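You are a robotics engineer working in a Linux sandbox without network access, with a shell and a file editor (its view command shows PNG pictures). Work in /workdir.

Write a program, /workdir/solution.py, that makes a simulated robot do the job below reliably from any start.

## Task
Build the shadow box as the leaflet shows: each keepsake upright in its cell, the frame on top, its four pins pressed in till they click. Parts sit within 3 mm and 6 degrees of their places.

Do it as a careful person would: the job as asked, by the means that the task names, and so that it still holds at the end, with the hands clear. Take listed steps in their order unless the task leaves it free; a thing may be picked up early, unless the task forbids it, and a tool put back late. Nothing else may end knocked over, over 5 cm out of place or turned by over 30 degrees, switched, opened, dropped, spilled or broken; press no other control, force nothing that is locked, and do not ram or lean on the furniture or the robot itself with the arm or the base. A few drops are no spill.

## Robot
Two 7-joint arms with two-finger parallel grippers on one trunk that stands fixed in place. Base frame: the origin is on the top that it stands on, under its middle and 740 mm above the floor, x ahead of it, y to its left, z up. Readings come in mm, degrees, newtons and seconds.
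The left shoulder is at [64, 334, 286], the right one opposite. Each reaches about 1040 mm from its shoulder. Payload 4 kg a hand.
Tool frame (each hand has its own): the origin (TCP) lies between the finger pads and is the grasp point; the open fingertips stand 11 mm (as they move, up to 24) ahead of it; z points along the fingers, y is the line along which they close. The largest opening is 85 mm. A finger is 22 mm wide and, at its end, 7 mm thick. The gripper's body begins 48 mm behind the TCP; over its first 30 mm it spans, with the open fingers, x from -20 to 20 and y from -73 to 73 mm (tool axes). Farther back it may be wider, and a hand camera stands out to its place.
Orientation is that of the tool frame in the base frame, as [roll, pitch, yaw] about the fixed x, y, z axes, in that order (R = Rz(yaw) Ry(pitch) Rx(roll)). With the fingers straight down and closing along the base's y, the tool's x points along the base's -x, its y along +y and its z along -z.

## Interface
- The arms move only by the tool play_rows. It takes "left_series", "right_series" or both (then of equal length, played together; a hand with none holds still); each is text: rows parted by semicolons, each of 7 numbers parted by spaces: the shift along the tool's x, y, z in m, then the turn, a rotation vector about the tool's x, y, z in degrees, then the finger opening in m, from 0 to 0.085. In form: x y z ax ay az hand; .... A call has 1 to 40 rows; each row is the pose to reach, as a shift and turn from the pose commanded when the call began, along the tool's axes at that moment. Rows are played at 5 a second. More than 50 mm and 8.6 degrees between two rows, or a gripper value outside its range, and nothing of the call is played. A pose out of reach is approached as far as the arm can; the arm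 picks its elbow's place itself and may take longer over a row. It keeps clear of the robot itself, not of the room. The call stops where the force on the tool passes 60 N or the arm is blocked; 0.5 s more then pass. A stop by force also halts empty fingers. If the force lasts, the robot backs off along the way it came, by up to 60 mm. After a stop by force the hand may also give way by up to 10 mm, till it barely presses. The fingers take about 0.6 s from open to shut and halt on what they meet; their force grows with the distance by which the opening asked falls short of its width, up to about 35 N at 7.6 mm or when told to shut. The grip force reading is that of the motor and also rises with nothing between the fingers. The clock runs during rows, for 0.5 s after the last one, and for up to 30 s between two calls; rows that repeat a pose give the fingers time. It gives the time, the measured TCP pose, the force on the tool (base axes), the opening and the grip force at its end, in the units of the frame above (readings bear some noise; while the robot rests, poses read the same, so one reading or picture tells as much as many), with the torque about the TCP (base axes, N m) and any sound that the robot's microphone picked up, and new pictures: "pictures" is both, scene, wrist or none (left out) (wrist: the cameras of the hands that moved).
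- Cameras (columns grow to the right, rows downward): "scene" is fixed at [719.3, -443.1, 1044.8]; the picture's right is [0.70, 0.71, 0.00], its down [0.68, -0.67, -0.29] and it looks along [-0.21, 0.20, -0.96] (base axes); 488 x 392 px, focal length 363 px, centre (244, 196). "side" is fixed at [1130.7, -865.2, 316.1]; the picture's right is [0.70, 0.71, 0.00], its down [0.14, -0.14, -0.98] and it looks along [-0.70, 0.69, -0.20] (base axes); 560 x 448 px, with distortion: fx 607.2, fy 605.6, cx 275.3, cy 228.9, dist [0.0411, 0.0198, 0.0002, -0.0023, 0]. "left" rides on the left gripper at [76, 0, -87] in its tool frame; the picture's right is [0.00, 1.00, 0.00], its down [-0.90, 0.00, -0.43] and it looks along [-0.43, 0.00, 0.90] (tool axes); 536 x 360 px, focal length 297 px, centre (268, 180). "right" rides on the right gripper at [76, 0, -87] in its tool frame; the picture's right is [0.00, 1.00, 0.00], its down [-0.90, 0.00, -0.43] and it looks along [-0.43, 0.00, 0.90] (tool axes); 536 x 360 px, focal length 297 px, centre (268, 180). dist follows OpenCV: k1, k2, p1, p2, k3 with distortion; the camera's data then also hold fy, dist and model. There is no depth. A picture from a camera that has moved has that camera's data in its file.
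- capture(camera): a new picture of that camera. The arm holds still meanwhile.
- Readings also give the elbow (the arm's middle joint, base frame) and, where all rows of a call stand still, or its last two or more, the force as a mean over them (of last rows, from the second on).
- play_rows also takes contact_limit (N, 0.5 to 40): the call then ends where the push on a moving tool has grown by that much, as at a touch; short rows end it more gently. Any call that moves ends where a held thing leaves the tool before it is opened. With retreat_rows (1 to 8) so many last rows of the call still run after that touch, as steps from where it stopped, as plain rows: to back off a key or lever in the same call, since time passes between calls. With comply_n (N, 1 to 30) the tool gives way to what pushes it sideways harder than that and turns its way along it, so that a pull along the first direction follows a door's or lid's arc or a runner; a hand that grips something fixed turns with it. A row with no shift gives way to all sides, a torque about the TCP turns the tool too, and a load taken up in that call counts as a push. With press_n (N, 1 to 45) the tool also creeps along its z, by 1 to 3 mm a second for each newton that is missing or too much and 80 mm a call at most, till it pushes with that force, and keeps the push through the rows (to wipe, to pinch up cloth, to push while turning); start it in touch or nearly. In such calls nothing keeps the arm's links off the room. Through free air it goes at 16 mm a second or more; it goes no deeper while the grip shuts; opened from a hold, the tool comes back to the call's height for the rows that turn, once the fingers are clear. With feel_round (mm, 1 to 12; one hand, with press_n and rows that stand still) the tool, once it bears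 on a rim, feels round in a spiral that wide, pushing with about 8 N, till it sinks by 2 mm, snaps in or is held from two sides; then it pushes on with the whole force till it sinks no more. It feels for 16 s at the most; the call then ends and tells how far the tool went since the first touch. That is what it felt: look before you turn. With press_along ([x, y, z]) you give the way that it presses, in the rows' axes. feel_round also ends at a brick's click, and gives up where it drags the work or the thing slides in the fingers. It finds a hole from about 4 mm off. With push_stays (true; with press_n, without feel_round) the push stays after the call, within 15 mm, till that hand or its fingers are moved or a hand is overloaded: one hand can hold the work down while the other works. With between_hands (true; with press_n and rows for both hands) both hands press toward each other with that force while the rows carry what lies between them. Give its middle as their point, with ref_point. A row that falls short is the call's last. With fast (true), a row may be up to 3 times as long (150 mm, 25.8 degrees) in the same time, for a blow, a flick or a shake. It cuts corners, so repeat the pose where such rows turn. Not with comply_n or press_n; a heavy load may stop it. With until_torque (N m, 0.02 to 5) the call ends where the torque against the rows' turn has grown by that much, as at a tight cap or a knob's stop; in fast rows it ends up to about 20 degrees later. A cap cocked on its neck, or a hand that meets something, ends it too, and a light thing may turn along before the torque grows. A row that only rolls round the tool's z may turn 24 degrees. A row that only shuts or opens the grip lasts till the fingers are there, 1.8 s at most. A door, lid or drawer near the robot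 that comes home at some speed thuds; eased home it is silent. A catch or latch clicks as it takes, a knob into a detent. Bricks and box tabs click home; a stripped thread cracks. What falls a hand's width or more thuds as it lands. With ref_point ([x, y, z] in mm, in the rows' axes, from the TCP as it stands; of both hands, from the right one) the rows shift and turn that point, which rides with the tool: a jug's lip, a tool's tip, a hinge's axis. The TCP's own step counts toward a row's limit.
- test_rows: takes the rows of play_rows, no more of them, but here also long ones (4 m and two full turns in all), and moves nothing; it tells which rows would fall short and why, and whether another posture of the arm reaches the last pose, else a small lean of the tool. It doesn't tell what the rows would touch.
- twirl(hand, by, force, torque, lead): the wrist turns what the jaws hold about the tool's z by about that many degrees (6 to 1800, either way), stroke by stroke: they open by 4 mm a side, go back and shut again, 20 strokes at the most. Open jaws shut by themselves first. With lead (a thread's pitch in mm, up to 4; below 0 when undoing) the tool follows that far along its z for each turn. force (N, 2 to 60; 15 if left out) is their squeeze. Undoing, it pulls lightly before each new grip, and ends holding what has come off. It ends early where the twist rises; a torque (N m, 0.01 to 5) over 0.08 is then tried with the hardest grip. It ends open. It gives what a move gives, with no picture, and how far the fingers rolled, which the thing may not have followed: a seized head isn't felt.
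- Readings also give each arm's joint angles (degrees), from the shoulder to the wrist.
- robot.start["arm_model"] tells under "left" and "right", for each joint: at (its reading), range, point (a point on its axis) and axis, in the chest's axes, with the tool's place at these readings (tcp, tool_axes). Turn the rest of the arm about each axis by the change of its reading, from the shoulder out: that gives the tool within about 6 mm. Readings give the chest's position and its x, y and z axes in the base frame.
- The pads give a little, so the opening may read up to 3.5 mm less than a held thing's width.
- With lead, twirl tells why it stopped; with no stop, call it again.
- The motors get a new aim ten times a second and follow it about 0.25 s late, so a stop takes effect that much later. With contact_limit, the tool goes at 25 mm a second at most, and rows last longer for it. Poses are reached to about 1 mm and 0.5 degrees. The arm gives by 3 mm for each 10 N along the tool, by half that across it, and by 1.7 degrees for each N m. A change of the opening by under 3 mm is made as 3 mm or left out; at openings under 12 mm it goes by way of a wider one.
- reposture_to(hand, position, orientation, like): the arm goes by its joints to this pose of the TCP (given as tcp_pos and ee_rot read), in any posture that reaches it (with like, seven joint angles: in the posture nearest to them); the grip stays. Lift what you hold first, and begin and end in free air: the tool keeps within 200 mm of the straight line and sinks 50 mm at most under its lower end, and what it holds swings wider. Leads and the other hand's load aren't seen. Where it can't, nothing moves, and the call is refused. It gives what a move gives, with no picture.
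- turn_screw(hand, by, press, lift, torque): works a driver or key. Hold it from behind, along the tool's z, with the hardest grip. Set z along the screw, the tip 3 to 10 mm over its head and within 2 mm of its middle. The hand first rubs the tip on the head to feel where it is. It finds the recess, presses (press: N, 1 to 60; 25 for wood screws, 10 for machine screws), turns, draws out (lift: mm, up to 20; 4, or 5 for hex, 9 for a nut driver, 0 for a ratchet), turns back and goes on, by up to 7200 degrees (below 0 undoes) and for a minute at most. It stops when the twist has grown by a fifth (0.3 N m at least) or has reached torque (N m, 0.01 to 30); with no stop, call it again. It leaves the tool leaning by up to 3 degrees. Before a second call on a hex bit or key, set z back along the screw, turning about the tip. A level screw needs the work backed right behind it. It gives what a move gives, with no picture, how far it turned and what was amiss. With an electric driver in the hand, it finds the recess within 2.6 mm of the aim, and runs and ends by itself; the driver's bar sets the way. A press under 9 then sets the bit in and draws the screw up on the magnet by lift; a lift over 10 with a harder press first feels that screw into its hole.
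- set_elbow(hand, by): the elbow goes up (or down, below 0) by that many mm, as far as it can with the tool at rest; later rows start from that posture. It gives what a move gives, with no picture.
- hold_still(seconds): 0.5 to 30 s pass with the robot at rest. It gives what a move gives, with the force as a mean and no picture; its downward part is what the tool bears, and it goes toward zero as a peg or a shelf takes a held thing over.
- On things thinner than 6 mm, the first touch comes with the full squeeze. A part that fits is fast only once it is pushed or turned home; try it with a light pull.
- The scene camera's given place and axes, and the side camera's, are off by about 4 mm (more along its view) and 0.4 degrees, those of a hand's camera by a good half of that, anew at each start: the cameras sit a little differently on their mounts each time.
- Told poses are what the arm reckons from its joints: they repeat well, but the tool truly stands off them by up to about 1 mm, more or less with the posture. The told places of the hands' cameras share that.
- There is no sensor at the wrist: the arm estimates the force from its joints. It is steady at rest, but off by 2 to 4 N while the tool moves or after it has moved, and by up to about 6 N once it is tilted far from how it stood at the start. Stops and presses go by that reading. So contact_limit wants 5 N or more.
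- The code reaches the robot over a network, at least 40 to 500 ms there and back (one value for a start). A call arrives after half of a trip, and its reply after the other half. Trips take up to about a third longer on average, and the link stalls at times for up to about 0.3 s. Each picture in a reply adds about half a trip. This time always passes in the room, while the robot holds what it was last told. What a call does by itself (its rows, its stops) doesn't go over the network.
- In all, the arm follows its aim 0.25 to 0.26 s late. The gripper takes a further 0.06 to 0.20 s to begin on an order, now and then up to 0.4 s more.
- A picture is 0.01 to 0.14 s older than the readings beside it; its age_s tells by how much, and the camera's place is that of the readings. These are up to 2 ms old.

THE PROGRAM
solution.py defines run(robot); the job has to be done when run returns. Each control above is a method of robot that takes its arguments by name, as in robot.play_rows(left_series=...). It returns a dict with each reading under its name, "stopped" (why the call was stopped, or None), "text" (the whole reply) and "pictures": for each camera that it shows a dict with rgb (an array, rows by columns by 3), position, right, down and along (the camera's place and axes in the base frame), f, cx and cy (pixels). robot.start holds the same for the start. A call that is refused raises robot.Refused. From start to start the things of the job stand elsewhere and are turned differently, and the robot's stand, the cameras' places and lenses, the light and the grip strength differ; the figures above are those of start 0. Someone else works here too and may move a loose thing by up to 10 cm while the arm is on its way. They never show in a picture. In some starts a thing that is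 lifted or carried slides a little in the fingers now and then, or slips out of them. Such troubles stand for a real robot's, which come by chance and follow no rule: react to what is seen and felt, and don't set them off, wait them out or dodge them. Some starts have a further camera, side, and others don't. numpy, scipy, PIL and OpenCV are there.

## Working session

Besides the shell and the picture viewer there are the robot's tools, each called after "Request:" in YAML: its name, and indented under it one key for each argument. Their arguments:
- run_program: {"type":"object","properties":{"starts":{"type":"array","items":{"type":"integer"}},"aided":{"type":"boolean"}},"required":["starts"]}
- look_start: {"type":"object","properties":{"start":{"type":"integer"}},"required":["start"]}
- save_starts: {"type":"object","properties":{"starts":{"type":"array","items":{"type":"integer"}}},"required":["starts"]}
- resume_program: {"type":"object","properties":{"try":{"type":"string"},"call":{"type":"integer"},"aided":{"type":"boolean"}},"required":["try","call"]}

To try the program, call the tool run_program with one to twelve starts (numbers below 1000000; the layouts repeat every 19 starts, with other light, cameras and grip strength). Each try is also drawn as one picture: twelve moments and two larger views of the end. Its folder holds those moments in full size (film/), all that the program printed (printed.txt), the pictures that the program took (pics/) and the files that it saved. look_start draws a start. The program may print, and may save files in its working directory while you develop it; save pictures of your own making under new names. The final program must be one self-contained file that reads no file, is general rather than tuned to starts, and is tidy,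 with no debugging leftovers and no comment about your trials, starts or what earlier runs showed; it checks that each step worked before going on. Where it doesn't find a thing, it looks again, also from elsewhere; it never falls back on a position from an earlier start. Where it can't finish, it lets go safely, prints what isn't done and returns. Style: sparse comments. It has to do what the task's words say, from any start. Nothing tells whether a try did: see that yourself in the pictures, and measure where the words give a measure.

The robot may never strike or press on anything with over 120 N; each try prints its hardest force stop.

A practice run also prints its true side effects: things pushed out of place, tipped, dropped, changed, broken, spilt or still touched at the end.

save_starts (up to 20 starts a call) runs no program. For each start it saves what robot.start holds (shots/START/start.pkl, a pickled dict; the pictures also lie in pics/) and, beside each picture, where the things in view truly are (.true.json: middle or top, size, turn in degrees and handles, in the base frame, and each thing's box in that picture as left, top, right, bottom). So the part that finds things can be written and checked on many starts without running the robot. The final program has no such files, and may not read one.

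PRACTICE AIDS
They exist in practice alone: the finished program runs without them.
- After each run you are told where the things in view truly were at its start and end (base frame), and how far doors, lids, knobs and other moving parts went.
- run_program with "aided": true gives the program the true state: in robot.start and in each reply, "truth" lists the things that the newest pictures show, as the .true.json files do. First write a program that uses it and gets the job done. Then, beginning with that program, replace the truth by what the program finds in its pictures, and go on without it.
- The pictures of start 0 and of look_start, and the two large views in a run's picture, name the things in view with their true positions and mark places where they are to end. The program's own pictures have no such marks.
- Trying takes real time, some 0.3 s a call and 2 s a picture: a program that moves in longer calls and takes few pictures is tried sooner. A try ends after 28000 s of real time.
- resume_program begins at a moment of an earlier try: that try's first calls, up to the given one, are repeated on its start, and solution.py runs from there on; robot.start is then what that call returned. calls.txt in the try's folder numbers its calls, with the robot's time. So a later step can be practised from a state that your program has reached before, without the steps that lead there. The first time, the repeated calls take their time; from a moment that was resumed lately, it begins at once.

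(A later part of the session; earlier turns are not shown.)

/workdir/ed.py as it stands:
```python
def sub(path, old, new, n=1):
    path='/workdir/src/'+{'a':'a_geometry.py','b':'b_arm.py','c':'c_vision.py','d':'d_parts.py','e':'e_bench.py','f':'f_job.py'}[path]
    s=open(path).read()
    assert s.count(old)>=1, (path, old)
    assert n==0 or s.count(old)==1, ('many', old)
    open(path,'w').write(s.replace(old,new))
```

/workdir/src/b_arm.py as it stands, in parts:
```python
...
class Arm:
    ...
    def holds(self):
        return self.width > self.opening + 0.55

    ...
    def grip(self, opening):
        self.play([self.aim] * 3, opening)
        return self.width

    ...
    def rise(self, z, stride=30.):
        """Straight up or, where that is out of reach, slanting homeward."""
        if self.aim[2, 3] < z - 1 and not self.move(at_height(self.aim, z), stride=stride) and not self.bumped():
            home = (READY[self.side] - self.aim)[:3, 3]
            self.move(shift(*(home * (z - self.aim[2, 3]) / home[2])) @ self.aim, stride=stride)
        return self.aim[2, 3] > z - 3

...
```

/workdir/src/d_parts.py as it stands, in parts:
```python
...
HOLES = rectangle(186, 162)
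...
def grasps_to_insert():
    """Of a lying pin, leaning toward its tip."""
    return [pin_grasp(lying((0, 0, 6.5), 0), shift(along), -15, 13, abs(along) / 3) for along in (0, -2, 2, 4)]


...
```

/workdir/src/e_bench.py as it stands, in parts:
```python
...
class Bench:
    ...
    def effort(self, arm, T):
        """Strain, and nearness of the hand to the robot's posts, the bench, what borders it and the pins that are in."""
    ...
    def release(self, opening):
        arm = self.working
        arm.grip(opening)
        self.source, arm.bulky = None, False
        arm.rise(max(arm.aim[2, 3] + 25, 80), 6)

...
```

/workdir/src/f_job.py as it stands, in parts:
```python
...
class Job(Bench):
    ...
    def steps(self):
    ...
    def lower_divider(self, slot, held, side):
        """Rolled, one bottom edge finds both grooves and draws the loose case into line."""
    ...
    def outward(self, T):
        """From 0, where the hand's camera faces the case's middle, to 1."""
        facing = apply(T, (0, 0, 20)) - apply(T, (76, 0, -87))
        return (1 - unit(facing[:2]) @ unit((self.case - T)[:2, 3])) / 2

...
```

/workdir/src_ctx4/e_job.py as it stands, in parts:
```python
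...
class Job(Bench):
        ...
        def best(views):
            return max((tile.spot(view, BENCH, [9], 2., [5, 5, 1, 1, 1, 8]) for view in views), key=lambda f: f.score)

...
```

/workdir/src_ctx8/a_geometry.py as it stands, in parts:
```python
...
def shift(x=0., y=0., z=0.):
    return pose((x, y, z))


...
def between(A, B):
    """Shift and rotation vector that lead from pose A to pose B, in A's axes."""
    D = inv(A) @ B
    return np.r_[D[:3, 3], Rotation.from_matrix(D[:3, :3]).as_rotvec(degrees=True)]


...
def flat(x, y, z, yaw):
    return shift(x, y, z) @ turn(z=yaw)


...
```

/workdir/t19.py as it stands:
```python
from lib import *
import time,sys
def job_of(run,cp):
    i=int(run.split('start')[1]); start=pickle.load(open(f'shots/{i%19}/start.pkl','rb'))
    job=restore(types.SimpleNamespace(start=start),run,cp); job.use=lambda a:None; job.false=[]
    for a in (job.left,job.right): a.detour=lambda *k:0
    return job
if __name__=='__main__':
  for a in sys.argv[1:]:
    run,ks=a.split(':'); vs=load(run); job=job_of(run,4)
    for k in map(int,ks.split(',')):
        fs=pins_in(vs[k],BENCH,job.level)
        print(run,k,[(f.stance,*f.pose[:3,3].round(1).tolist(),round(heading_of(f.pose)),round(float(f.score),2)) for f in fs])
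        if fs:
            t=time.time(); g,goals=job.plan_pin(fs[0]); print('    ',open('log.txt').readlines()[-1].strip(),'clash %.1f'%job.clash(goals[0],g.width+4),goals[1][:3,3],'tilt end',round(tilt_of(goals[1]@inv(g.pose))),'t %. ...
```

```bash
cd /workdir && cat src/d_parts.py
```

```text
# ---------------------------------------------------------------- the kit

RIM = 36.
FLOOR = 6.
HOLES = rectangle(186, 162)
GROOVE_X, GROOVE_Y = 29.5, 25.5
LONG, SHORT, RACK_TOP = 181, 157, 30.
BENCH = (40, 960, -460, 160)
WALL = 32.
BOARD_TOP, BAR_TOP = 8., 31.
CELLS = [shift(x, y, FLOOR + 2.5 - RIM) for y in (51, 0, -51) for x in (-59, 0, 59)]
GLARE = np.float32([0, 25, 55])[:, None, None]
SHADE = np.float32([0.33, 0.31, 0.275])
Grasp = namedtuple("Grasp", "pose width cost")


class Part:
    """The tone falls across the outline, going outward; blocks hide what lies behind them.

    Between the fingers, the pose may be off by about give, or as far as one of the slides.
    """
    contrast, blocks, give, slides = 14., [], None, []

    def edge(self, deep, inner, outer):
        return self.tone(inner) - self.tone(outer)

    def in_hand(self, view, held):
        def centred(fit):
            return abs((inv(view.tool) @ fit.pose @ inv(held))[1, 3]) < 4

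        fit = Fit(self, [view], view.tool @ held, self.give)
        if not centred(fit):
            fit = Fit(self, [view], view.tool @ held, np.divide(self.give, 4), (3, 2, 2))
        for slide in self.slides if fit.share < 0.75 else ():
            other = Fit(self, [view], view.tool @ slide @ held, self.give)
            fit = other if other.count > 1.15 * fit.count and centred(other) else fit
        return fit


class Painted(Part):
    contrast, colour, probes = 10., None, []

    def tone(self, rgb):
        return 60 * alike(rgb, self.colour, 1.3)

    def edge(self, deep, inner, outer):
        return norm(inner - outer, axis=-1) * np.minimum(1, 1.5 * alike(deep, self.colour, 1.5))

    def likeness(self, views, T):
        """How well the part's colours lie where this pose puts them, with or without glare on them."""
        scores = []
        for view, (paint, points) in product(views, self.probes):
            colours, seen = view.colours(apply(T, points))
            if seen.mean() > 0.3:
                scores.append(alike(colours[seen], np.add(paint, GLARE), 1.5).mean(1))
        return np.mean(scores, 0).max() if scores else 0.


class Case(Part):
    """Origin in the middle of the rim's top."""
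    rim = np.vstack([edges_of(rectangle(198, 174), 0, 4, 1, 3), edges_of(rectangle(174, 150), 0, 4, -1, 3)])
    holes = np.vstack([edges_of(disc(2.25, x, y, 12), 0, 9, -1) for x, y in HOLES])
    colour, floor = (198, 163, 110), (160, 133, 93)

    def outline(self, eye, reach):
        rim = self.rim[~facing(self.rim, eye) | (eye[2] > 1e3)]
        return np.vstack([rim, self.holes]) if reach < 4 else rim

    def tone(self, rgb):
        return rgb @ np.float32([1, 0, -0.35])

    def balance(self, views, T):
        """Factors on red, green and blue that give the rim its true colour."""
        points = apply(T, edges_of(rectangle(189, 165), 0, 4, 1, 12)[:, :3])
        colours = np.vstack([colours[seen] for colours, seen in (view.colours(points) for view in views)])
        return np.float32(self.colour / np.median(colours, 0))


class Divider(Part):
    """Origin in the middle of the top edge; shows is how much of its height can be seen."""
    give = [3, .7, .1, .1, .05, .4]

    def __init__(self, length, shows=26.):
        self.bodies = [np.vstack([prism(rectangle(length, 3), -shows, -2.5), lifted(rectangle(length - 5, 3), 0)])]

    def outline(self, eye, reach):
        return silhouette(self.bodies[0], eye, 4)

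    def tone(self, rgb):
        return -np.minimum(rgb[..., 1], 120)

    def in_hand(self, view, held):
        fits = [Fit(self, [view], view.tool @ held @ shift(x), self.give) for x in (0, -6, 6, -12, 12)]
        return max(fits, key=lambda f: f.count * f.share)


class Rack(Part):
    """The four dividers as they come, side by side."""
    tone = Divider.tone

    def outline(self, eye, reach):
        return np.vstack([edges_of(rectangle(150, 7, 0, y), 0, 4) for y in (-49.5, -16.5, 16.5, 49.5)])


def standing_dividers(view, box):
    """Length and pose of each divider whose face shows in a slanted view."""
    strip, found, lines = Divider(140, 18), [], []
    for guess in search(strip, [view], box, RACK_TOP, 1.5, range(-90, 90, 2), 40):
        if any(abs(between(T, guess)[1]) < 7 and apart(T, guess) < 100 for T in lines):
            continue
        lines.append(guess)
        fit = max((Fit(strip, [view], guess @ shift(y=y), [1, 10, .1, .1, .1, 3]) for y in (-6, 0, 6)),
                  key=lambda f: f.count)
        s = np.arange(-160, 160, 0.5)
        green = sample(view.rgb[..., 1], view.project(apply(fit.pose, np.c_[s, 0 * s, 0 * s - 5]))[None])[0]
        dark = np.uint8(green < np.median(green[np.abs(s) < 60]) + 25)
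        runs = label(cv2.morphologyEx(dark[None], cv2.MORPH_CLOSE, np.ones((1, 21)))[0])[0]
        span = s[(runs == runs[len(s) // 2]) & (runs > 0)]
        for length in (LONG, SHORT):
            if fit.share > 0.6 and abs(len(span) / 2 - length) < 8:
                whole = Fit(Divider(length, 18), [view], fit.pose @ shift(span.mean()), [3, 2, .1, .1, .1, 1], (4, 2, 2))
                if whole.share > 0.7 and all(apart(whole.pose, T) > 10 for _, T in found):
                    found.append((length, whole.pose))
    return found


class Tile(Painted):
    """Origin in the middle of the plate's top, y toward the top of the keepsake.

    Each hold gives the way the jaws close (0 along x, 90 along y), the grip's middle in x and y,
    the keepsake's width there and the fingertips' height over the plate. The first is the firmest.
    Squeeze is how far under that width the jaws are sent; it is small for brittle keepsakes.
    """
    bodies = [prism(rectangle(54, 46), -2.5, 0)]
    give, heel = [2, 2, 1.5, 3, 3, 3], 0.
    slides = [shift(x, 0, 18 + z) @ turn(y=a) @ shift(z=-18) for x, z, a in product((0, -5, 5), (0, 5), (0, -12, 12))]

    def __init__(self, name, colour, height, holds, shape, faces, squeeze=9.):
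        self.name, self.colour, self.squeeze = name, colour, squeeze
        self.grasps = []
        for (rank, (way, x, y, width, tip)), flip, lean in product(enumerate(holds), (0, 180), range(-40, 41, 10)):
            over = max(tip, 1 + 8 * abs(np.sin(np.radians(lean))))
            G = (shift(x, y, over) @ pointing(90 + way + flip) @ shift(self.heel * np.sign(lean))
                 @ turn(y=lean) @ shift(z=-fingertip(width)))
            self.grasps.append(Grasp(G, width, rank + (lean / 20) ** 2))
        self.blocks = [prism(np.array(shape, float), 0, height)]
        self.probes = [(paint, lifted(inside(polygon), z)) for paint, z, polygon in faces]

    def outline(self, eye, reach):
        return silhouette(self.bodies[0], eye)

    def likest(self, views, poses):
        """The likeness and the pose that suits the keepsake's colours best, allowing for a small shift."""
        def likeness(T):
            return max(self.likeness(views, T @ shift(x, y)) for x, y in np.vstack([(0, 0), disc(1.7, sides=6)]))

        return max(((likeness(T), T) for T in poses), key=lambda way: way[0])

    def both_ways(self, T):
        return [T, T @ turn(z=180)]

    def nearest(self, T, other):
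        """Of the poses that look the same as T, the one nearest to the other."""
        return T

    def match(self, views, guess, slack):
        fit = Fit(self, views, guess, slack)
        fit.likeness, fit.pose = self.likest(views, self.both_ways(fit.pose))
        fit.score = fit.likeness * min(fit.share, fit.count / (30 * len(views)))
        return fit

    def spot(self, view, box, levels, size, slack):
        """Matches in the box, starting from level poses at the given heights."""
        guesses = [T for z in levels for T in search(self, [view], box, z, size, range(0, 180, 6), 2)]
        return [self.match([view], T @ turn(z=a), slack) for T in guesses for a in (0, 90)]

    def in_cell(self, view, cell):
        """Likeness and pose of the tile, flat on the cell's floor or leaning on one of its walls."""
        sides = [(turn(z=90 * k), 27 if k % 2 else 23) for k in range(4)]
        strips = [apply(cell @ R, [(x, y - half, 0) for x, y in product((-19, -16, -13, 13, 16, 19), (2.5, 3.5, 4.5))])
                  for R, half in sides]
        colours = np.array([np.median(view.colours(strip)[0], 0) for strip in strips]) / SHADE
        bare = alike(colours, CASE.floor) - alike(colours, self.colour)
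        R, half = sides[bare.argmax()]
        poses = [cell @ R @ shift(0, half + 1.5, 2 * half * np.sin(np.radians(a)) - 2.5) @ turn(a) @ shift(0, -half, 2.5) @ inv(R)
                 for a in (26, 34)] if bare.max() > 0.2 else [cell]
        likeness, T = self.likest([view], [way for T in poses for way in self.both_ways(T)])
        return likeness * (np.median(colours.sum(1)) < 2.2 * sum(self.colour)), T


class Spool(Tile):
    """It has no top, its wood looks much like the board, and the grip has to take in both of its thin flanges."""
    heel = 6.5

    def match(self, views, guess, slack):
        fit = super().match(views, guess, slack)
        fit.score **= 2
        return fit

    def nearest(self, T, other):
        return min(self.both_ways(T), key=lambda way: norm(between(other, way)[3:]))


def fouling(cell, tool, opening):
    """How far the tool, in the case's axes, must rise for its fingers to clear the walls round the cell."""
    corners = apply(tool, finger_corners(opening))
    over_wall = corners[(np.abs(corners[:, :2] - cell[:2, 3]) > [27.2, 23.2]).any(1)]
    tops = np.where((np.abs(over_wall[:, :2]) > [86, 74]).any(1), 0, WALL - RIM)
    return max(0, (tops - over_wall[:, 2]).max() + 0.5)


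def entry(cell, toward, height, tilt):
    """A tile with one corner dipped, shifted toward the cell's outer corner and so high over the dividers."""
    x, y = np.where(cell[:2, 3] < 0, -1, 1)
    corner = shift(27 * x, 23 * y, -2.5)
    return (at_height(cell, WALL - RIM + 2.5 + height) @ shift(x * toward, y * toward)
            @ corner @ turn(-y * tilt, x * tilt) @ inv(corner))


class Board(Part):
    """The board that the tiles come on, with the bar for the pins; origin in the middle of its top."""
    body = prism(rectangle(250, 284), -BOARD_TOP, 0)
    tone = Case.tone

    def outline(self, eye, reach):
        return silhouette(self.body, eye, 6)


class Frame(Painted):
    """Origin in the middle of the top face. Under the rails, a lip of 3 mm fits into the case."""
    colour, give = (88, 50, 33), [2, 2, 1, 2, 2, 1]
    rails = [(0, 79, 198, 16), (0, -79, 198, 16), (91, 0, 16, 174), (-91, 0, 16, 174)]
    bodies = [prism(rectangle(width, height, x, y), -12, 0) for x, y, width, height in rails]
    holes = np.vstack([edges_of(disc(2.65, x, y, 12), 0, 9, -1) for x, y in HOLES])

    def __init__(self):
        self.grasps = [Grasp(turn(z=90 * k) @ shift(0, 91 if k % 2 else 79, -8) @ turn(z=flip) @ shift(-12)
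                             @ pointing(0, 18) @ shift(z=-fingertip(16)), 16, k % 2)
                       for k, flip in product(range(4), (0, 180))]
        self.probes = [(self.colour, side) for side in np.array_split(edges_of(rectangle(183, 159), 0, 4)[:, :3], 8)]

    def outline(self, eye, reach):
        edges = silhouette(np.vstack(self.bodies), eye, 4)
        return np.vstack([edges, self.holes]) if reach < 4 else edges

    def match(self, view, guess, slack):
        """Level, unless a tilt suits the picture clearly better."""
        level = Fit(self, [view], levelled(guess, guess[2, 3]), np.multiply(slack, [1, 1, 1, .1, .1, 1]))
        fit = max(level, Fit(self, [view], guess, slack), key=lambda f: f.count * (1.1 if f is level else 1))
        fit.score = fit.share * self.likeness([view], fit.pose) * min(1, fit.count / 80)
        return fit

    def spot(self, view, box, levels):
        guesses = [T for z in levels for T in search(self, [view], box, z, 3., range(0, 180, 2))]
        return max((self.match(view, T, [6, 6, 3, 1, 1, 4]) for T in guesses), key=lambda f: f.score)


class Hole(Painted):
    """One of the frame's holes."""
    colour = Frame.colour

    def outline(self, eye, reach):
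        return edges_of(disc(2.65), 0, 9, -1)


def lathed(*rings):
    return np.vstack([lifted(disc(radius, sides=20), z) for radius, z in rings])


class Pin(Part):
    """Origin under the middle of the head, z toward its dome. Of a standing pin only the head shows."""
    contrast, give = 5., [.7, .4, .5, 1, 2, .1]
    slides = [shift(0.8 * s, 0, 18 + 0.6 * s) @ turn(y=a) @ shift(z=-18) for s, a in product((0, -4, 4), (0, -12, 12))]
    head = lathed((6.5, 0), (6.5, 9.5), (5.2, 11), (2.5, 12))
    shaft = lathed((1.9, 0), (1.9, -16), (1.3, -18), (0.5, -19))

    def __init__(self, standing):
        self.standing = standing
        self.bodies = [self.head] if standing else [self.head, self.shaft]

    def outline(self, eye, reach):
        head = silhouette(self.head, eye, 1.5)
        if self.standing:
            return head
        return np.vstack([beside(head, self.shaft, eye), beside(silhouette(self.shaft, eye, 0.8), self.head, eye)])

    def tone(self, rgb):
        return np.minimum(0.55 * rgb[..., 1] - rgb[..., 2], 18)

    def overlap(self, view, brass, T):
        """How well the pin at this pose covers the brass that shows round it."""
        drawn, near = np.zeros((2, *brass.shape), np.uint8)
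        for body in self.bodies:
            cv2.fillConvexPoly(drawn, np.int32(16 * cv2.convexHull(np.float32(view.project(apply(T, body))))), 1, shift=4)
        cv2.fillConvexPoly(near, view.hull(T[:3, 3] + prism(disc(20), -6, 6)), 1)
        return (drawn & brass).sum() / max(((drawn & view.free) | (near & brass)).sum(), 1)


def heading_of(pin):
    return np.degrees(np.arctan2(-pin[1, 2], -pin[0, 2]))


def lying(point, heading):
    """Pose of a pin with the middle of its head at the point and its tip toward the heading; x is up."""
    return flat(*point, heading) @ turn(y=-90) @ shift(z=-5.5)


def upended(point):
    return shift(*point) @ turn(180) @ shift(z=-5.5)


def pin_grasp(pin, place, lean, width, cost):
    """The fingertips just over a place on the ground, where the pin has this pose."""
    tips = raised(place, 0.4 + 8 * abs(np.sin(np.radians(lean))))
    return Grasp(inv(pin) @ tips @ pointing(0, lean) @ shift(z=-fingertip(width)), width, cost)


def grasps_round(pin, leans):
    return [pin_grasp(pin, turn(z=yaw), lean, 13, abs(lean) / 15) for yaw, lean in product(range(0, 360, 30), leans)]


def grasps_to_insert():
    """Of a lying pin, leaning toward its tip."""
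    return [pin_grasp(lying((0, 0, 6.5), 0), shift(along), -15, 13, abs(along) / 3) for along in (0, -2, 2, 4)]


def grasps_to_shift(yaws):
    """Of a lying pin, at these yaws to it and square to it. A pin taken askew turns as the fingers shut."""
    pin, grasps = lying((0, 0, 6.5), 0), []
    for yaw, quarter in product([0, 25, -25, *yaws], range(0, 360, 90)):
        span = apply(turn(z=-yaw - quarter) @ pin, np.vstack(LYING.bodies))[:, 1]
        width, askew = np.ptp(span), min(3, abs(wrap(yaw, 90)) / 8)
        for aside, lean in product((0, 3, -3, 6, -6) + (8, -8) * int(width < 24), range(-30, 31, 10)):
            place = turn(z=yaw + quarter) @ shift(aside, span.min() + width / 2)
            grasps.append(pin_grasp(pin, place, lean, width, (width - 13) / 6 + askew + abs(aside) / 4 + abs(lean) / 10))
    return grasps


def on_leaflet(point):
    return point[0] > 330 and point[1] > 70


def brass_in(view):
    brass = np.uint8(LYING.tone(view.rgb * view.gain) > 6)
    return cv2.morphologyEx(brass, cv2.MORPH_CLOSE, np.ones((3, 3))) & view.free


def pins_in(view, box, level):
    """Fits of the pins that show in the box, the best first; level gives the height of what is under a point."""
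    brass = brass_in(view)
    depth = cv2.distanceTransform(brass, cv2.DIST_L2, 5)
    blobs, count = label(brass)
    found = []
    for row, column in maximum_position(cv2.GaussianBlur(depth, (0, 0), 1.5), blobs, range(1, count + 1)):
        uv = np.array([column, row])
        low, high = view.point_at(uv, level(view.point_at(uv, 12)) + 6.5), view.point_at(uv, BAR_TOP + 6)
        radius = depth[row, column] * apply(inv(view.pose), low)[2] / view.f
        if not (2.8 < radius < 11 and box[0] < low[0] < box[1] and box[2] < low[1] < box[3]) or on_leaflet(low):
            continue
        guess = max((lying(low, heading) for heading in range(0, 360, 15)), key=lambda T: LYING.overlap(view, brass, T))
        ways, fits = [("lying", LYING, guess), ("upended", LYING, upended(low))], []
        if abs(level(high) - BAR_TOP) < 1:
            ways.append(("standing", STANDING, shift(*high[:2], BAR_TOP)))
        for stance, pin, T in ways:
            fit = Fit(pin, [view], T, [.3, 3, 3, 10, 1, .1] if stance == "lying" else [3, 3, .3, .1, .1, .1], (4, 3, 2, 2))
            fit.stance, fit.part = stance, pin
            fit.score = pin.overlap(view, brass, fit.pose) - 0.06 * (stance == "upended")
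            fits.append(fit)
        found.append(max(fits, key=lambda f: f.score))
    return sorted((fit for fit in found if fit.score > 0.4), key=lambda f: -f.score)


def star_point(k):
    a = np.radians(90 + 72 * k + np.array([-25, 0, 25]))
    return np.c_[np.cos(a), np.sin(a)] * [[8], [15], [8]]


WHITE, RED, BLACK = (185, 172, 158), (135, 32, 28), (22, 19, 17)
TILES = [
    Tile("lighthouse", (34, 48, 90), 19.5, [(0, 0, -8, 19, 1), (90, 0, -0.3, 39.5, 4)], [(-9.5, -20), (9.5, -20), (7.7, 10), (0, 19.5), (-7.7, 10)],
         [(WHITE, 18.5, rectangle(8, 6, 0, -16.5)), (RED, 18, rectangle(8, 6, 0, -9.5)),
          (WHITE, 17.3, rectangle(8, 6, 0, -2.4)), (RED, 16.7, rectangle(8, 6, 0, 5)),
          (BLACK, 14, rectangle(5, 6, 0, 13))], squeeze=1.5),
    Tile("star", (84, 51, 94), 15.5, [(0, 0, 3, 28.5, 7), (90, 0, 1.4, 27.1, 7)], [star_point(k)[1] for k in range(5)],
         [((205, 160, 40), 15.5, star_point(k)) for k in range(5)], squeeze=1.9),
    Tile("boat", (31, 79, 72), 16.5, [(0, 0, -6, 25.6, 8), (90, -1.5, 0.4, 33.3, 8)], [(-9, -16.3), (9, -16.3), (12.8, -8), (-2.8, 17), (-12.8, -8)],
         [(WHITE, 16.5, [(-10, -8), (11, -8), (-2.8, 17)]), ((58, 35, 23), 16.5, rectangle(18, 8, 0, -12))]),
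    Tile("compass", (31, 29, 26), 14.5, [(0, 0, 0, 26, 6), (90, 0, 2.5, 31, 3.5)], np.vstack([disc(13), rectangle(6, 5, 0, 15.5)]),
         [((205, 192, 165), 14.5, rectangle(4, 9, -6, 0)), ((205, 192, 165), 14.5, rectangle(4, 9, 6, 0)),
          ((150, 28, 24), 14.5, [(-2.8, 0.3), (2.8, 0.3), (0, 8)]), ((105, 63, 7), 10, rectangle(5, 5, 0, 15.7)),
          ((32, 40, 62), 14.5, [(2.8, -0.3), (-2.8, -0.3), (0, -8)])]),
    Tile("heart", (195, 103, 116), 16.5, [(0, 0, 3, 26, 8), (90, 0, -1, 26, 8)],
         [(0, -14), (13, 2), (12, 9), (7, 12), (-7, 12), (-12, 9), (-13, 2)],
         [((165, 42, 38), 16.5, polygon) for polygon in (disc(3, 9, 8), disc(3, -9, 8), [(0, -14), (4, -8), (-4, -8)])]),
    Tile("bottle", (161, 122, 29), 18.5, [(0, 0, -4, 18, 1), (90, 0, -0.5, 39, 4)], [(-9, -20), (9, -20), (9, 4), (4.3, 19), (-4.3, 19), (-9, 4)],
         [((42, 76, 46), 17, rectangle(10, 20, 0, -8)), ((131, 88, 47), 13, rectangle(6, 4.5, 0, 16.5)),
          ((42, 76, 46), 17, rectangle(10, 5, 0, -16))]),
    Tile("house", (42, 73, 30), 17.5, [(0, 0, 1, 26, 8), (90, 0, 0.3, 30.7, 8)], [(-10, -15), (10, -15), (13, 3), (0, 15.7), (-13, 3)],
         [(RED, 17.5, [(-13, 3), (13, 3), (0, 15.7)]), (WHITE, 17.5, rectangle(20, 7, 0, -0.5)),
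          ((40, 56, 106), 17.5, rectangle(5.5, 11, 0, -9.5))]),
    Tile("photo", (142, 59, 21), 15.5, [(90, 0, 0, 24, 7), (0, 0, 0, 38, 7)], rectangle(38, 24),
         [((50, 78, 40), 15.5, rectangle(34, 4, 0, -8.7)), ((85, 112, 140), 15.5, rectangle(18, 4.5, 7, 8)),
          ((58, 60, 66), 15.5, rectangle(22, 5, 0, -4.5))]),
    Spool("spool", (190, 172, 158), 21.5, [(0, 0, 0, 24, 1), (90, 0, 0, 24, 1)], disc(12),
          [((205, 172, 123), 21.5, disc(4.5, x, y)) for x, y in disc(7, sides=4)], squeeze=1.4),
]
CASE, BOARD, RACK, FRAME, HOLE, LYING, STANDING = Case(), Board(), Rack(), Frame(), Hole(), Pin(False), Pin(True)
```

```bash
cd /workdir && cp -r src src_ctx9 && cat t22.py && cat t24.py && cat t25.py && cat lib.py && cat dev.py && cat build.py
```

```text
import sys
sys.argv, args = sys.argv[:1], sys.argv[1:]
from t20 import *
for r in args:
    job = job_of(r, 4)
    print(r, info(job.case))
    g = grasps_to_insert()[0]
    for k in range(4):
        row = []
        for a in range(0, 360, 10):
            T = job.case @ flat(*HOLES[k], 22, a) @ g.pose
            job.pinned = []
            c = job.effort(job.right, T)
            if c < np.inf:
                job.pinned = [j for j in range(4) if j != k]
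                row.append((round(np.degrees(np.arctan2(T[1,2], T[0,2]))), round(c, 1), round(job.effort(job.right, T) - c, 1)))
        print('  ', apply(job.case, (*HOLES[k], 0))[:2].round(), ' '.join('%d:%.1f%s' % (a, c, '+%.1f' % h if h else '') for a, c, h in sorted(row) if c < 3))
import re,glob,sys
import numpy as np
for f in sorted(glob.glob('runs/0*/log.txt')):
    r=f.split('/')[1]
    if int(r[:3])<int(sys.argv[1]): continue
    out='';div=False;first=None
    for l in open(f):
        if l.startswith('STEP'):
            div='divider' in l
            if div: out+=' |'+l.split()[2][0]
        if not div: continue
        m=re.search(r'in hand \[([^\]]*)\]',l)
        if m and first is None: first=float(m[1].split()[0])
        m=re.search(r'entered .*err \[([^\]]*)\]',l)
        if m:
            e=np.array(m[1].split(),float)
            out+=' (%.1f,%+.1f)'%(-e[2]*.94+e[0]*.34,e[4]) if abs(e[4])>.35 or -e[2]*.94+e[0]*.34>1 else ' ok'
        m=re.search(r'down (-?[0-9.]+)',l)
        if m and abs(float(m[1]))>1.5: out+=' D%s'%m[1]
    if out: print(r[1:3]+'_'+r[9:],first,out[:230])
import re,glob,sys
import numpy as np
for f in sorted(glob.glob('runs/0*/log.txt')):
    r=f.split('/')[1]
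    if int(r[:3])<int(sys.argv[1]): continue
    out='';p=0;n=0
    for l in open(f):
        if ' peck ' in l: p+=1
        m=re.match(r'\s+in (-?[0-9.]+) at.*F \[([^\]]*)\]',l)
        if m: out+=' | p%d in%s'%(p,m[1]); p=0;n=0
        m=re.match(r'\s+pressed (-?[0-9.]+) at.*err \[([^\]]*)\] F \[([^\]]*)\]',l)
        if m:
            n+=1; e=np.array(m[2].split(),float)
            if n==1 or 'snap' in l: out+=' %s/%.0fN/%.0f%s'%(m[1],float(m[3].split()[2]),np.hypot(*e[:2]),'*' if 'snap' in l else '')
    if out: print(r[1:3]+'_'+r[9:],out[:230])
import glob,pickle,types
for _p in sorted(glob.glob('/workdir/src/*.py'))+['/workdir/dev.py']: exec(compile(open(_p).read(),_p,'exec'))
from mont import mont
def load(run):
    out=[];arms={}
    f=open(sorted(glob.glob(f'/workdir/runs/{run.rstrip("/")}*'),key=len)[0]+'/views.pkl','rb')
    while True:
        try: d=pickle.load(f)
        except EOFError: break
        if d["side"]: out.append(mkview(d))
    return out
def mkview(d):
    T=d['told']; h,w=d['rgb'].shape[:2]
    a=d['side'] and types.SimpleNamespace(side=d['side'],mount=d['mount'],correction=d['corr'],width=d['width'],gain=d.get('gain',np.ones(3,np.float32)),load=[])
    v=View(dict(rgb=d['rgb'],f=d['f'],cx=w/2,cy=h/2,position=T[:3,3],right=T[:3,0],down=T[:3,1],along=T[:3,2]),a); v.name=d['name']; v.d=d
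    return v
def show(v,fits=(),s=2,mask=False,crop=None):
    im=cv2.resize(v.rgb.clip(0,255).astype(np.uint8)[...,::-1].copy(),None,fx=s,fy=s,interpolation=cv2.INTER_CUBIC).copy()
    if mask:
        m=cv2.resize(v.free,None,fx=s,fy=s,interpolation=0); cv2.drawContours(im,cv2.findContours(m,cv2.RETR_LIST,1)[0],-1,(255,0,255),1)
    for f in fits:
        for m in f.marks:
            if m.view is v and len(m.points):
                e=m.errors(f.pose)[0]
                for p,ee,ss in zip(v.project(apply(f.pose,m.points)),e,m.strength):
                    cv2.circle(im,tuple(int(x) for x in (p+.5)*s),1,(0,255,0) if abs(ee)<.8 and ss>.5 else (0,0,255),-1)
    if crop is not None: im=im[int(crop[1]*s):int(crop[3]*s),int(crop[0]*s):int(crop[2]*s)].copy()
    cv2.putText(im,str(getattr(v,'name','')),(3,12),0,0.4,(0,255,255),1)
    return im
import json
def truth(i):
    seen={}
    for f in glob.glob(f'/workdir/shots/{i%19}/pics/*.true.json'):
        for t in json.load(open(f))['things']: seen[t['name']]=t
    return seen


# ---- dev
import pickle, sys, traceback
np.set_printoptions(precision=2, suppress=True, linewidth=200, legacy='1.25')
def info(T): return np.round([*T[:3, 3], yaw_of(T), tilt_of(T)], 1)
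def log(*a): open('log.txt', 'a').write(' '.join(f'{x:.2f}' if isinstance(x, (float, np.floating)) else str(x) for x in a) + '\n')
_look = Arm.look
NV = [0]
def _kept(self):
    view = _look(self)
    f = sys._getframe(1)
    name = f.f_code.co_name
    if name in ('look_at', 'hover', 'scan'): name = f.f_back.f_code.co_name + '/' + name
    name = f'{NV[0]} {name}'
    log(f'    #{name}', self.side[0], 'call', getattr(self.robot, 'n', 0)); NV[0] += 1
    pickle.dump(dict(name=name, rgb=view.rgb.astype(np.uint8), told=view.told, f=view.f, side=self.side,
        mount=self.mount, corr=self.correction, width=self.width, gain=self.gain), open('views.pkl', 'ab'))
    return view
Arm.look = _kept
_read = Arm.read
def _traced(self, reply):
    _read(self, reply)
    extra = [l for l in reply['text'].split('\n') if l.split(':')[0].replace('left_', '').replace('right_', '') not in
             ('time', 'tcp_pos', 'ee_rot', 'force', 'moment', 'grip_width', 'grip_force', 'joint angles', 'elbow', 'chest position', 'chest axes', 'stops so far', 'mean force') and 'joints allow' not in l]
    open('trace.txt', 'a').write(f"{getattr(self.robot, 'n', 0)} {reply['time']} {self.side} at {self.at[:3,3]} rot {reply[self.side+'_ee_rot']} q {self.q} F {self.force} w {self.width} {extra}\n")
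Arm.read = _traced
def st(a, n=''):
    r = a.reply
    log('  ', n, 'at', a.at[:3, 3], 'err', between(a.aim, a.at).round(1), 'F', a.force, 'w', a.width, (r['stopped'] or '')[:70], [l[:90] for l in r['text'].split('\n') if 'reach' in l or 'sound' in l or 'hear' in l] or '')
class Counting:
    """dev: counts calls so that checkpoints can be resumed"""
    def __init__(self, robot, n=0): self.r, self.n = robot, n
    def __getattr__(self, k):
        v = getattr(self.r, k)
        if k in ('start', 'Refused'): return v
        def f(**kw):
            self.n += 1
            return v(**kw)
        return f
def checkpoint(job, name):
    d = dict(job.__dict__); d['left'], d['right'] = dict(job.left.__dict__), dict(job.right.__dict__); d['working'] = job.working.side
    d['views'], d['loose'] = {}, []
    d.pop('top'); d.pop('robot')
    for s in ('left', 'right'): d[s].pop('reply'); d[s].pop('chain'); d[s].pop('robot')
    pickle.dump((job.robot.n, d), open(f'cp_{name}.pkl', 'wb')); log('    cp', name, 'call', job.robot.n)
def restore(robot, run, name):
    import glob
    n, d = pickle.load(open(glob.glob(f'/workdir/runs/{run}*/cp_{name}.pkl')[0], 'rb'))
    job = Job.__new__(Job); job.__dict__.update(d); job.robot = Counting(robot, n)
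    for s in ('left', 'right'):
        a = Arm.__new__(Arm); a.__dict__.update(d[s]); a.robot = job.robot; a.chain = Chain(robot.start, s); a.reply = robot.start; setattr(job, s, a)
    job.working = getattr(job, d['working']); job.views = {}
    job.top = FRAME if job.height > RIM else CASE
    return job
def resume(robot, run, left, count=99):
    job = restore(robot, run, left)
    work(job, job.steps()[-left:][:count])
_run = run
def run(robot):
    try: _run(Counting(robot))
    except Exception as e: log('SETBACK CRASH', traceback.format_exc()); print('CRASH', repr(e)[:100])
import sys,glob,re
src=''.join(open(p).read() for p in sorted(glob.glob('/workdir/src/*.py')))
if len(sys.argv)==1:
    src=''.join(l for l in src.splitlines(True) if not re.match(r'\s*(log|st|checkpoint)\(',l))
open('/workdir/solution.py','w').write(src+''.join(open(p).read() for p in sys.argv[1:]))
import runpy; runpy.run_path('/workdir/solution.py')
```

```bash
cd /workdir && cat > e13.py <<'EOF'
from ed import sub
sub('e', '''        found = arm.grip(width - squeeze)
''', '''        if squeeze < 3:
            arm.grip(width + 2)
        found = arm.grip(width - squeeze)
''')
sub('e', '''        """Down round a thing of this width, with so much play between the fingers, and up with it."""''',
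 '''        """Down round a thing of this width, with so much play, and up with it; on a brittle one the fingers shut in two steps."""''')
sub('e', '''        if not arm.rise(arm.aim[2, 3] + 16, 4):
''', '''        if not (arm.rise(arm.aim[2, 3] + 16, 4) and arm.holds()):
''')
sub('d', 'squeeze=1.5', 'squeeze=2.2')
sub('d', 'squeeze=1.9', 'squeeze=2.2')
sub('d', 'squeeze=1.4', 'squeeze=2.2')
sub('e', '''        if gap < 0 or low > 25:''', '''        if gap < 0 or low > 25 or heads < 16:''')
sub('e', 'back / 25', 'back / 10')
sub('e', 'np.argsort(costs)[:2]]', 'np.argsort(costs)[:4]]')
sub('e', '''            return option[0] + 3 * sum(norm(between(T, option[3][0])) < 14 for T in self.failed)
''', '''            return option[0] + 3 * sum(norm(between(T, goal)) < 14 for T, goal in product(self.failed, option[3]))
''')
sub('f', '''        holes = [(0, self.case @ flat(*HOLES[k], 22, a)) for k in range(4) if k not in self.pinned for a in range(0, 360, 20)]
''', '''        holes = [self.case @ flat(*HOLES[k], 22, a) for k in range(4) if k not in self.pinned for a in range(0, 360, 10)]
        holes = [((max(P[1, 3] for P in holes) - hole[1, 3]) / 60, hole) for hole in holes]
''')
sub('f', '''                return True
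            early''', '''                return arm.at[2, 3] < T[2, 3] - 6.5
            early''')
sub('f', '''        self.rack = None
''', '''        self.rack, self.lengthwise = None, -0.5
''')
sub('f', '''            if self.lower_divider(self.case @ slot, held, (-1) ** attempt):
                return self.release(16)
''', '''            if self.lower_divider(self.case @ slot @ shift(self.lengthwise), held, (-1) ** attempt):
                return self.release(16)
            pitch = between(arm.aim, arm.at)[4]
            if abs(pitch) > 0.35:
                self.lengthwise = np.clip(self.lengthwise - 0.8 * np.sign(pitch), -2.5, 2.5)
''')
EOF
python3 e13.py && python3 t25.py 48; python3 t24.py 48; grep -n "planned" src/*.py; cat t20.py
```

```text
48_4  | p1 in11.4 -1.2/13N/1* | p1 in11.5 -1.5/19N/1* | p1 in9.7 -1.1/19N/0* | p6 in8.9 3.3/21N/2 -1.4/23N/2*
48_58  | p1 in12.0 -0.2/15N/1* | p1 in8.0 3.3/19N/2 -1.0/16N/1* | p1 in11.3 3.7/21N/2 -1.3/21N/1* | p1 in11.7 -1.2/11N/1*
48_59  | p1 in11.2 -0.5/15N/2* | p3 in11.0 0.1/13N/1* | p1 in11.3 4.2/17N/2 0.2/16N/1* | p1 in11.7 -0.5/15N/0*
48_62  | p1 in7.5 10.9/28N/8 -1.0/39N/5* | p1 in10.9 -1.2/12N/1* | p1 in11.5 -0.6/19N/1* | p1 in10.1 -0.7/17N/1*
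48_63  | p1 in11.8 -0.1/15N/2* | p1 in11.1 -0.8/18N/1* | p1 in9.3 3.4/19N/2 -1.1/17N/1* | p1 in7.6 3.6/25N/2 -1.1/29N/1*
48_64  | p1 in10.4 -0.7/12N/1* | p1 in10.7 -1.1/14N/0* | p1 in7.7 3.4/20N/3 -1.3/26N/3* | p22 in4.9 -8.4/0N/0 | p14 in8.7 4.0/15N/3 -0.9/16N/2*
48_65  | p1 in10.2 4.3/20N/3 -0.2/18N/2* | p1 in11.3 -0.7/19N/1* | p1 in10.6 -0.5/18N/0* | p1 in10.3 4.7/20N/2 -0.2/17N/1*
48_66  | p1 in11.9 -0.5/13N/1* | p1 in11.8 -0.4/18N/0* | p1 in11.9 -0.7/16N/0*
48_67  | p1 in11.6 -0.8/14N/1* | p1 in11.3 0.0/11N/1* | p1 in12.0 3.7/17N/3 -0.6/15N/2* | p1 in11.5 -0.6/14N/1*
48_68  | p1 in11.0 -0.3/14N/1* | p1 in11.0 -1.3/18N/0* | p1 in11.0 -0.2/14N/1* | p1 in10.9 -0.9/17N/1*
48_69  | p2 in12.9 4.8/18N/2 -0.6/21N/2* | p1 in12.0 -0.4/11N/1* | p1 in10.1 -0.7/18N/0* | p1 in10.8 -0.6/16N/1*
48_4 0.03  |l ok |l ok |s ok |s ok
48_58 -2.06  |l ok |l ok |s (2.7,+0.7) (2.3,+0.9) (1.9,+1.1) (2.7,+0.7) (2.5,+0.7) (2.5,+0.8) |s (2.9,+0.6) (2.4,+0.8) (2.3,+0.5) (2.4,+0.5) (2.5,+0.6) (2.3,+0.9) |s ok |s (2.6,+0.8) (3.0,+0.6) (2.7,+0.6) (3.2,+0.6) (2.4,+0.9) (2.7,-0.3) |s (
48_59 0.2  |l ok |l ok |s ok |s ok
48_60 0.42  |l ok |l (2.3,+0.8) ok |s ok |s ok
48_62 1.44  |l ok |l ok |s ok |s ok
48_63 -0.39  |l ok |l ok |s ok |s ok
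48_64 1.9  |l ok |l ok |s ok |s ok
48_65 0.2  |l (2.0,+0.8) ok |l ok |s ok D10.3 ok |s ok
48_66 0.03  |l ok |l ok |s ok |s ok
48_67 -0.4  |l ok |l ok |s ok |s ok
48_68 -2.72  |l (3.3,+0.1) ok |l ok |s (2.2,+0.7) (2.2,+0.7) (2.6,+0.6) (2.1,+0.7) (2.3,+0.6) ok |s ok
48_69 1.24  |l ok |l ok D2.4 ok |s ok |s ok D3.4 ok
src/e_bench.py:33:        self.planned, self.failed, self.false = [], [], []
src/e_bench.py:97:        self.planned = [option[3][0] for option in options[:1]]
src/e_bench.py:108:                self.planned = best[1][:1]
src/e_bench.py:302:        self.failed, self.planned = self.failed + self.planned, []
src/f_job.py:517:            steps, failures, job.failed, job.planned, job.false = steps[1:], 0, [], [], []
from t19 import *
for run in sys.argv[1:]:
    vs=load(run); job=job_of(run,4); out=[]
    for k,v in enumerate(vs):
        if 'look_at_pin' not in v.name: continue
        c=v.point_at(np.array([268,130]),14)
        fs=[f for f in pins_in(v,around(shift(*c),25),job.footing) if f.score>.55]
        if fs:
            f=fs[0]
            try: g,goals=job.plan_pin(f)
            except Setback: out.append(f"{k} OUT {f.pose[:3,3]}"); continue
            cl=job.clash(goals[0],g.width+4)
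            out.append(f"{k}:{f.stance[0]}{f.score:.2f} z{f.pose[2,3]:.0f} w{g.width:.0f} c{g.cost:.0f}"+(f" CL{cl:.1f}" if cl else ''))
    print(run,' | '.join(out))
```

```bash
cd /workdir && cat > e14.py <<'EOF'
from ed import sub
sub('e', '''        self.planned = [option[3][0] for option in options[:1]]
''', '''        self.planned = options[0][3][:1] if options else []
''')
sub('e', '''                self.planned = best[1][:1]
''', '''                self.planned = best[1][:2]
''')
sub('e', '''        self.failed, self.planned = self.failed + self.planned, []
''', '''        self.failed, self.planned = self.failed + self.planned[:1 if self.source is None else 2], []
''')
EOF
python3 e14.py && cat t19.py && cat > t26.py <<'EOF'
import sys,time
sys.argv, args = sys.argv[:1], sys.argv[1:]
from t20 import *
for r in args:
    job = job_of(r, 4)
    g = grasps_to_insert()[0]
    out=[]
    job.pinned=[]
    for n in range(4):
        holes = [(k,job.case @ flat(*HOLES[k], 22, a)) for k in range(4) if k not in job.pinned for a in range(0, 360, 10)]
        ym=max(P[1,3] for k,P in holes)
        cs=[((ym-P[1,3])/60+job.effort(job.right,P@g.pose)+job.outward(P@g.pose),k,P) for k,P in holes]
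        c,k,P=min(cs,key=lambda x:x[0]); T=P@g.pose
        out.append('%s %d° %.1f (%d)'%(P[:2,3].round(),np.degrees(np.arctan2(T[1,2], T[0,2])),c,sum(x[0]<4 for x in cs if x[1]==k)))
        job.pinned.append(k)
    print(r,' | '.join(out))
EOF
python3 t26.py 048_start4 048_start58 048_start59 048_start62 048_start63 048_start64 048_start65 048_start66 048_start67 048_start68 048_start69 047_start57
```

```text
from lib import *
import time,sys
def job_of(run,cp):
    i=int(run.split('start')[1]); start=pickle.load(open(f'shots/{i%19}/start.pkl','rb'))
    job=restore(types.SimpleNamespace(start=start),run,cp); job.use=lambda a:None; job.false=[]
    for a in (job.left,job.right): a.detour=lambda *k:0
    return job
if __name__=='__main__':
  for a in sys.argv[1:]:
    run,ks=a.split(':'); vs=load(run); job=job_of(run,4)
    for k in map(int,ks.split(',')):
        fs=pins_in(vs[k],BENCH,job.level)
        print(run,k,[(f.stance,*f.pose[:3,3].round(1).tolist(),round(heading_of(f.pose)),round(float(f.score),2)) for f in fs])
        if fs:
            t=time.time(); g,goals=job.plan_pin(fs[0]); print('    ',open('log.txt').readlines()[-1].strip(),'clash %.1f'%job.clash(goals[0],g.width+4),goals[1][:3,3],'tilt end',round(tilt_of(goals[1]@inv(g.pose))),'t %.1f'%(time.time()-t))
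048_start4 [ 588. -187.] 112° 0.8 (5) | [ 402. -195.] -27° 1.4 (8) | [ 595. -348.] 92° 0.3 (5) | [ 410. -357.] 102° 0.9 (10)
048_start58 [494. -99.] 131° 1.1 (4) | [656. -95.] 91° 1.4 (4) | [ 498. -285.] 111° 0.4 (10) | [ 660. -281.] 91° 0.4 (8)
048_start59 [576. -75.] 118° 0.9 (5) | [ 416. -100.] 148° 1.2 (6) | [ 604. -259.] 108° 0.2 (7) | [ 444. -283.] 118° 0.6 (10)
048_start62 [ 584. -135.] 119° 0.8 (5) | [ 398. -134.] 149° 1.4 (6) | [ 583. -297.] 99° 0.3 (6) | [ 397. -296.] 109° 1.0 (11)
048_start63 [ 476. -103.] 128° 1.1 (4) | [ 662. -107.] 88° 1.4 (4) | [ 659. -269.] 88° 0.6 (7) | [ 473. -265.] 118° 0.6 (5)
048_start64 [ 454. -108.] 140° 1.1 (5) | [ 640. -104.] 100° 1.1 (5) | [ 643. -266.] 100° 0.4 (8) | [ 457. -270.] 120° 0.7 (7)
048_start65 [ 602. -111.] 111° 0.9 (4) | [ 416. -115.] 141° 1.3 (4) | [ 605. -273.] 101° 0.3 (8) | [ 419. -277.] 121° 0.9 (9)
048_start66 [593. -84.] 112° 0.9 (4) | [408. -92.] 142° 1.2 (5) | [ 601. -246.] 102° 0.3 (6) | [ 415. -254.] 122° 0.9 (9)
048_start67 [666. -98.] 103° 1.1 (5) | [ 480. -109.] 133° 1.0 (4) | [ 489. -271.] 123° 0.6 (9) | [ 675. -260.] 83° 0.6 (7)
048_start68 [ 583. -102.] 120° 0.9 (5) | [ 423. -130.] 140° 1.3 (6) | [ 616. -285.] 100° 0.3 (8) | [ 456. -313.] 120° 0.5 (10)
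048_start69 [597. -96.] 110° 0.9 (4) | [411. -99.] 150° 1.2 (6) | [ 599. -258.] 100° 0.3 (7) | [ 413. -261.] 120° 0.9 (10)
047_start57 [621. -98.] 111° 0.9 (4) | [ 435. -103.] 141° 1.1 (4) | [ 625. -260.] 101° 0.3 (8) | [ 439. -265.] 121° 0.8 (8)
```

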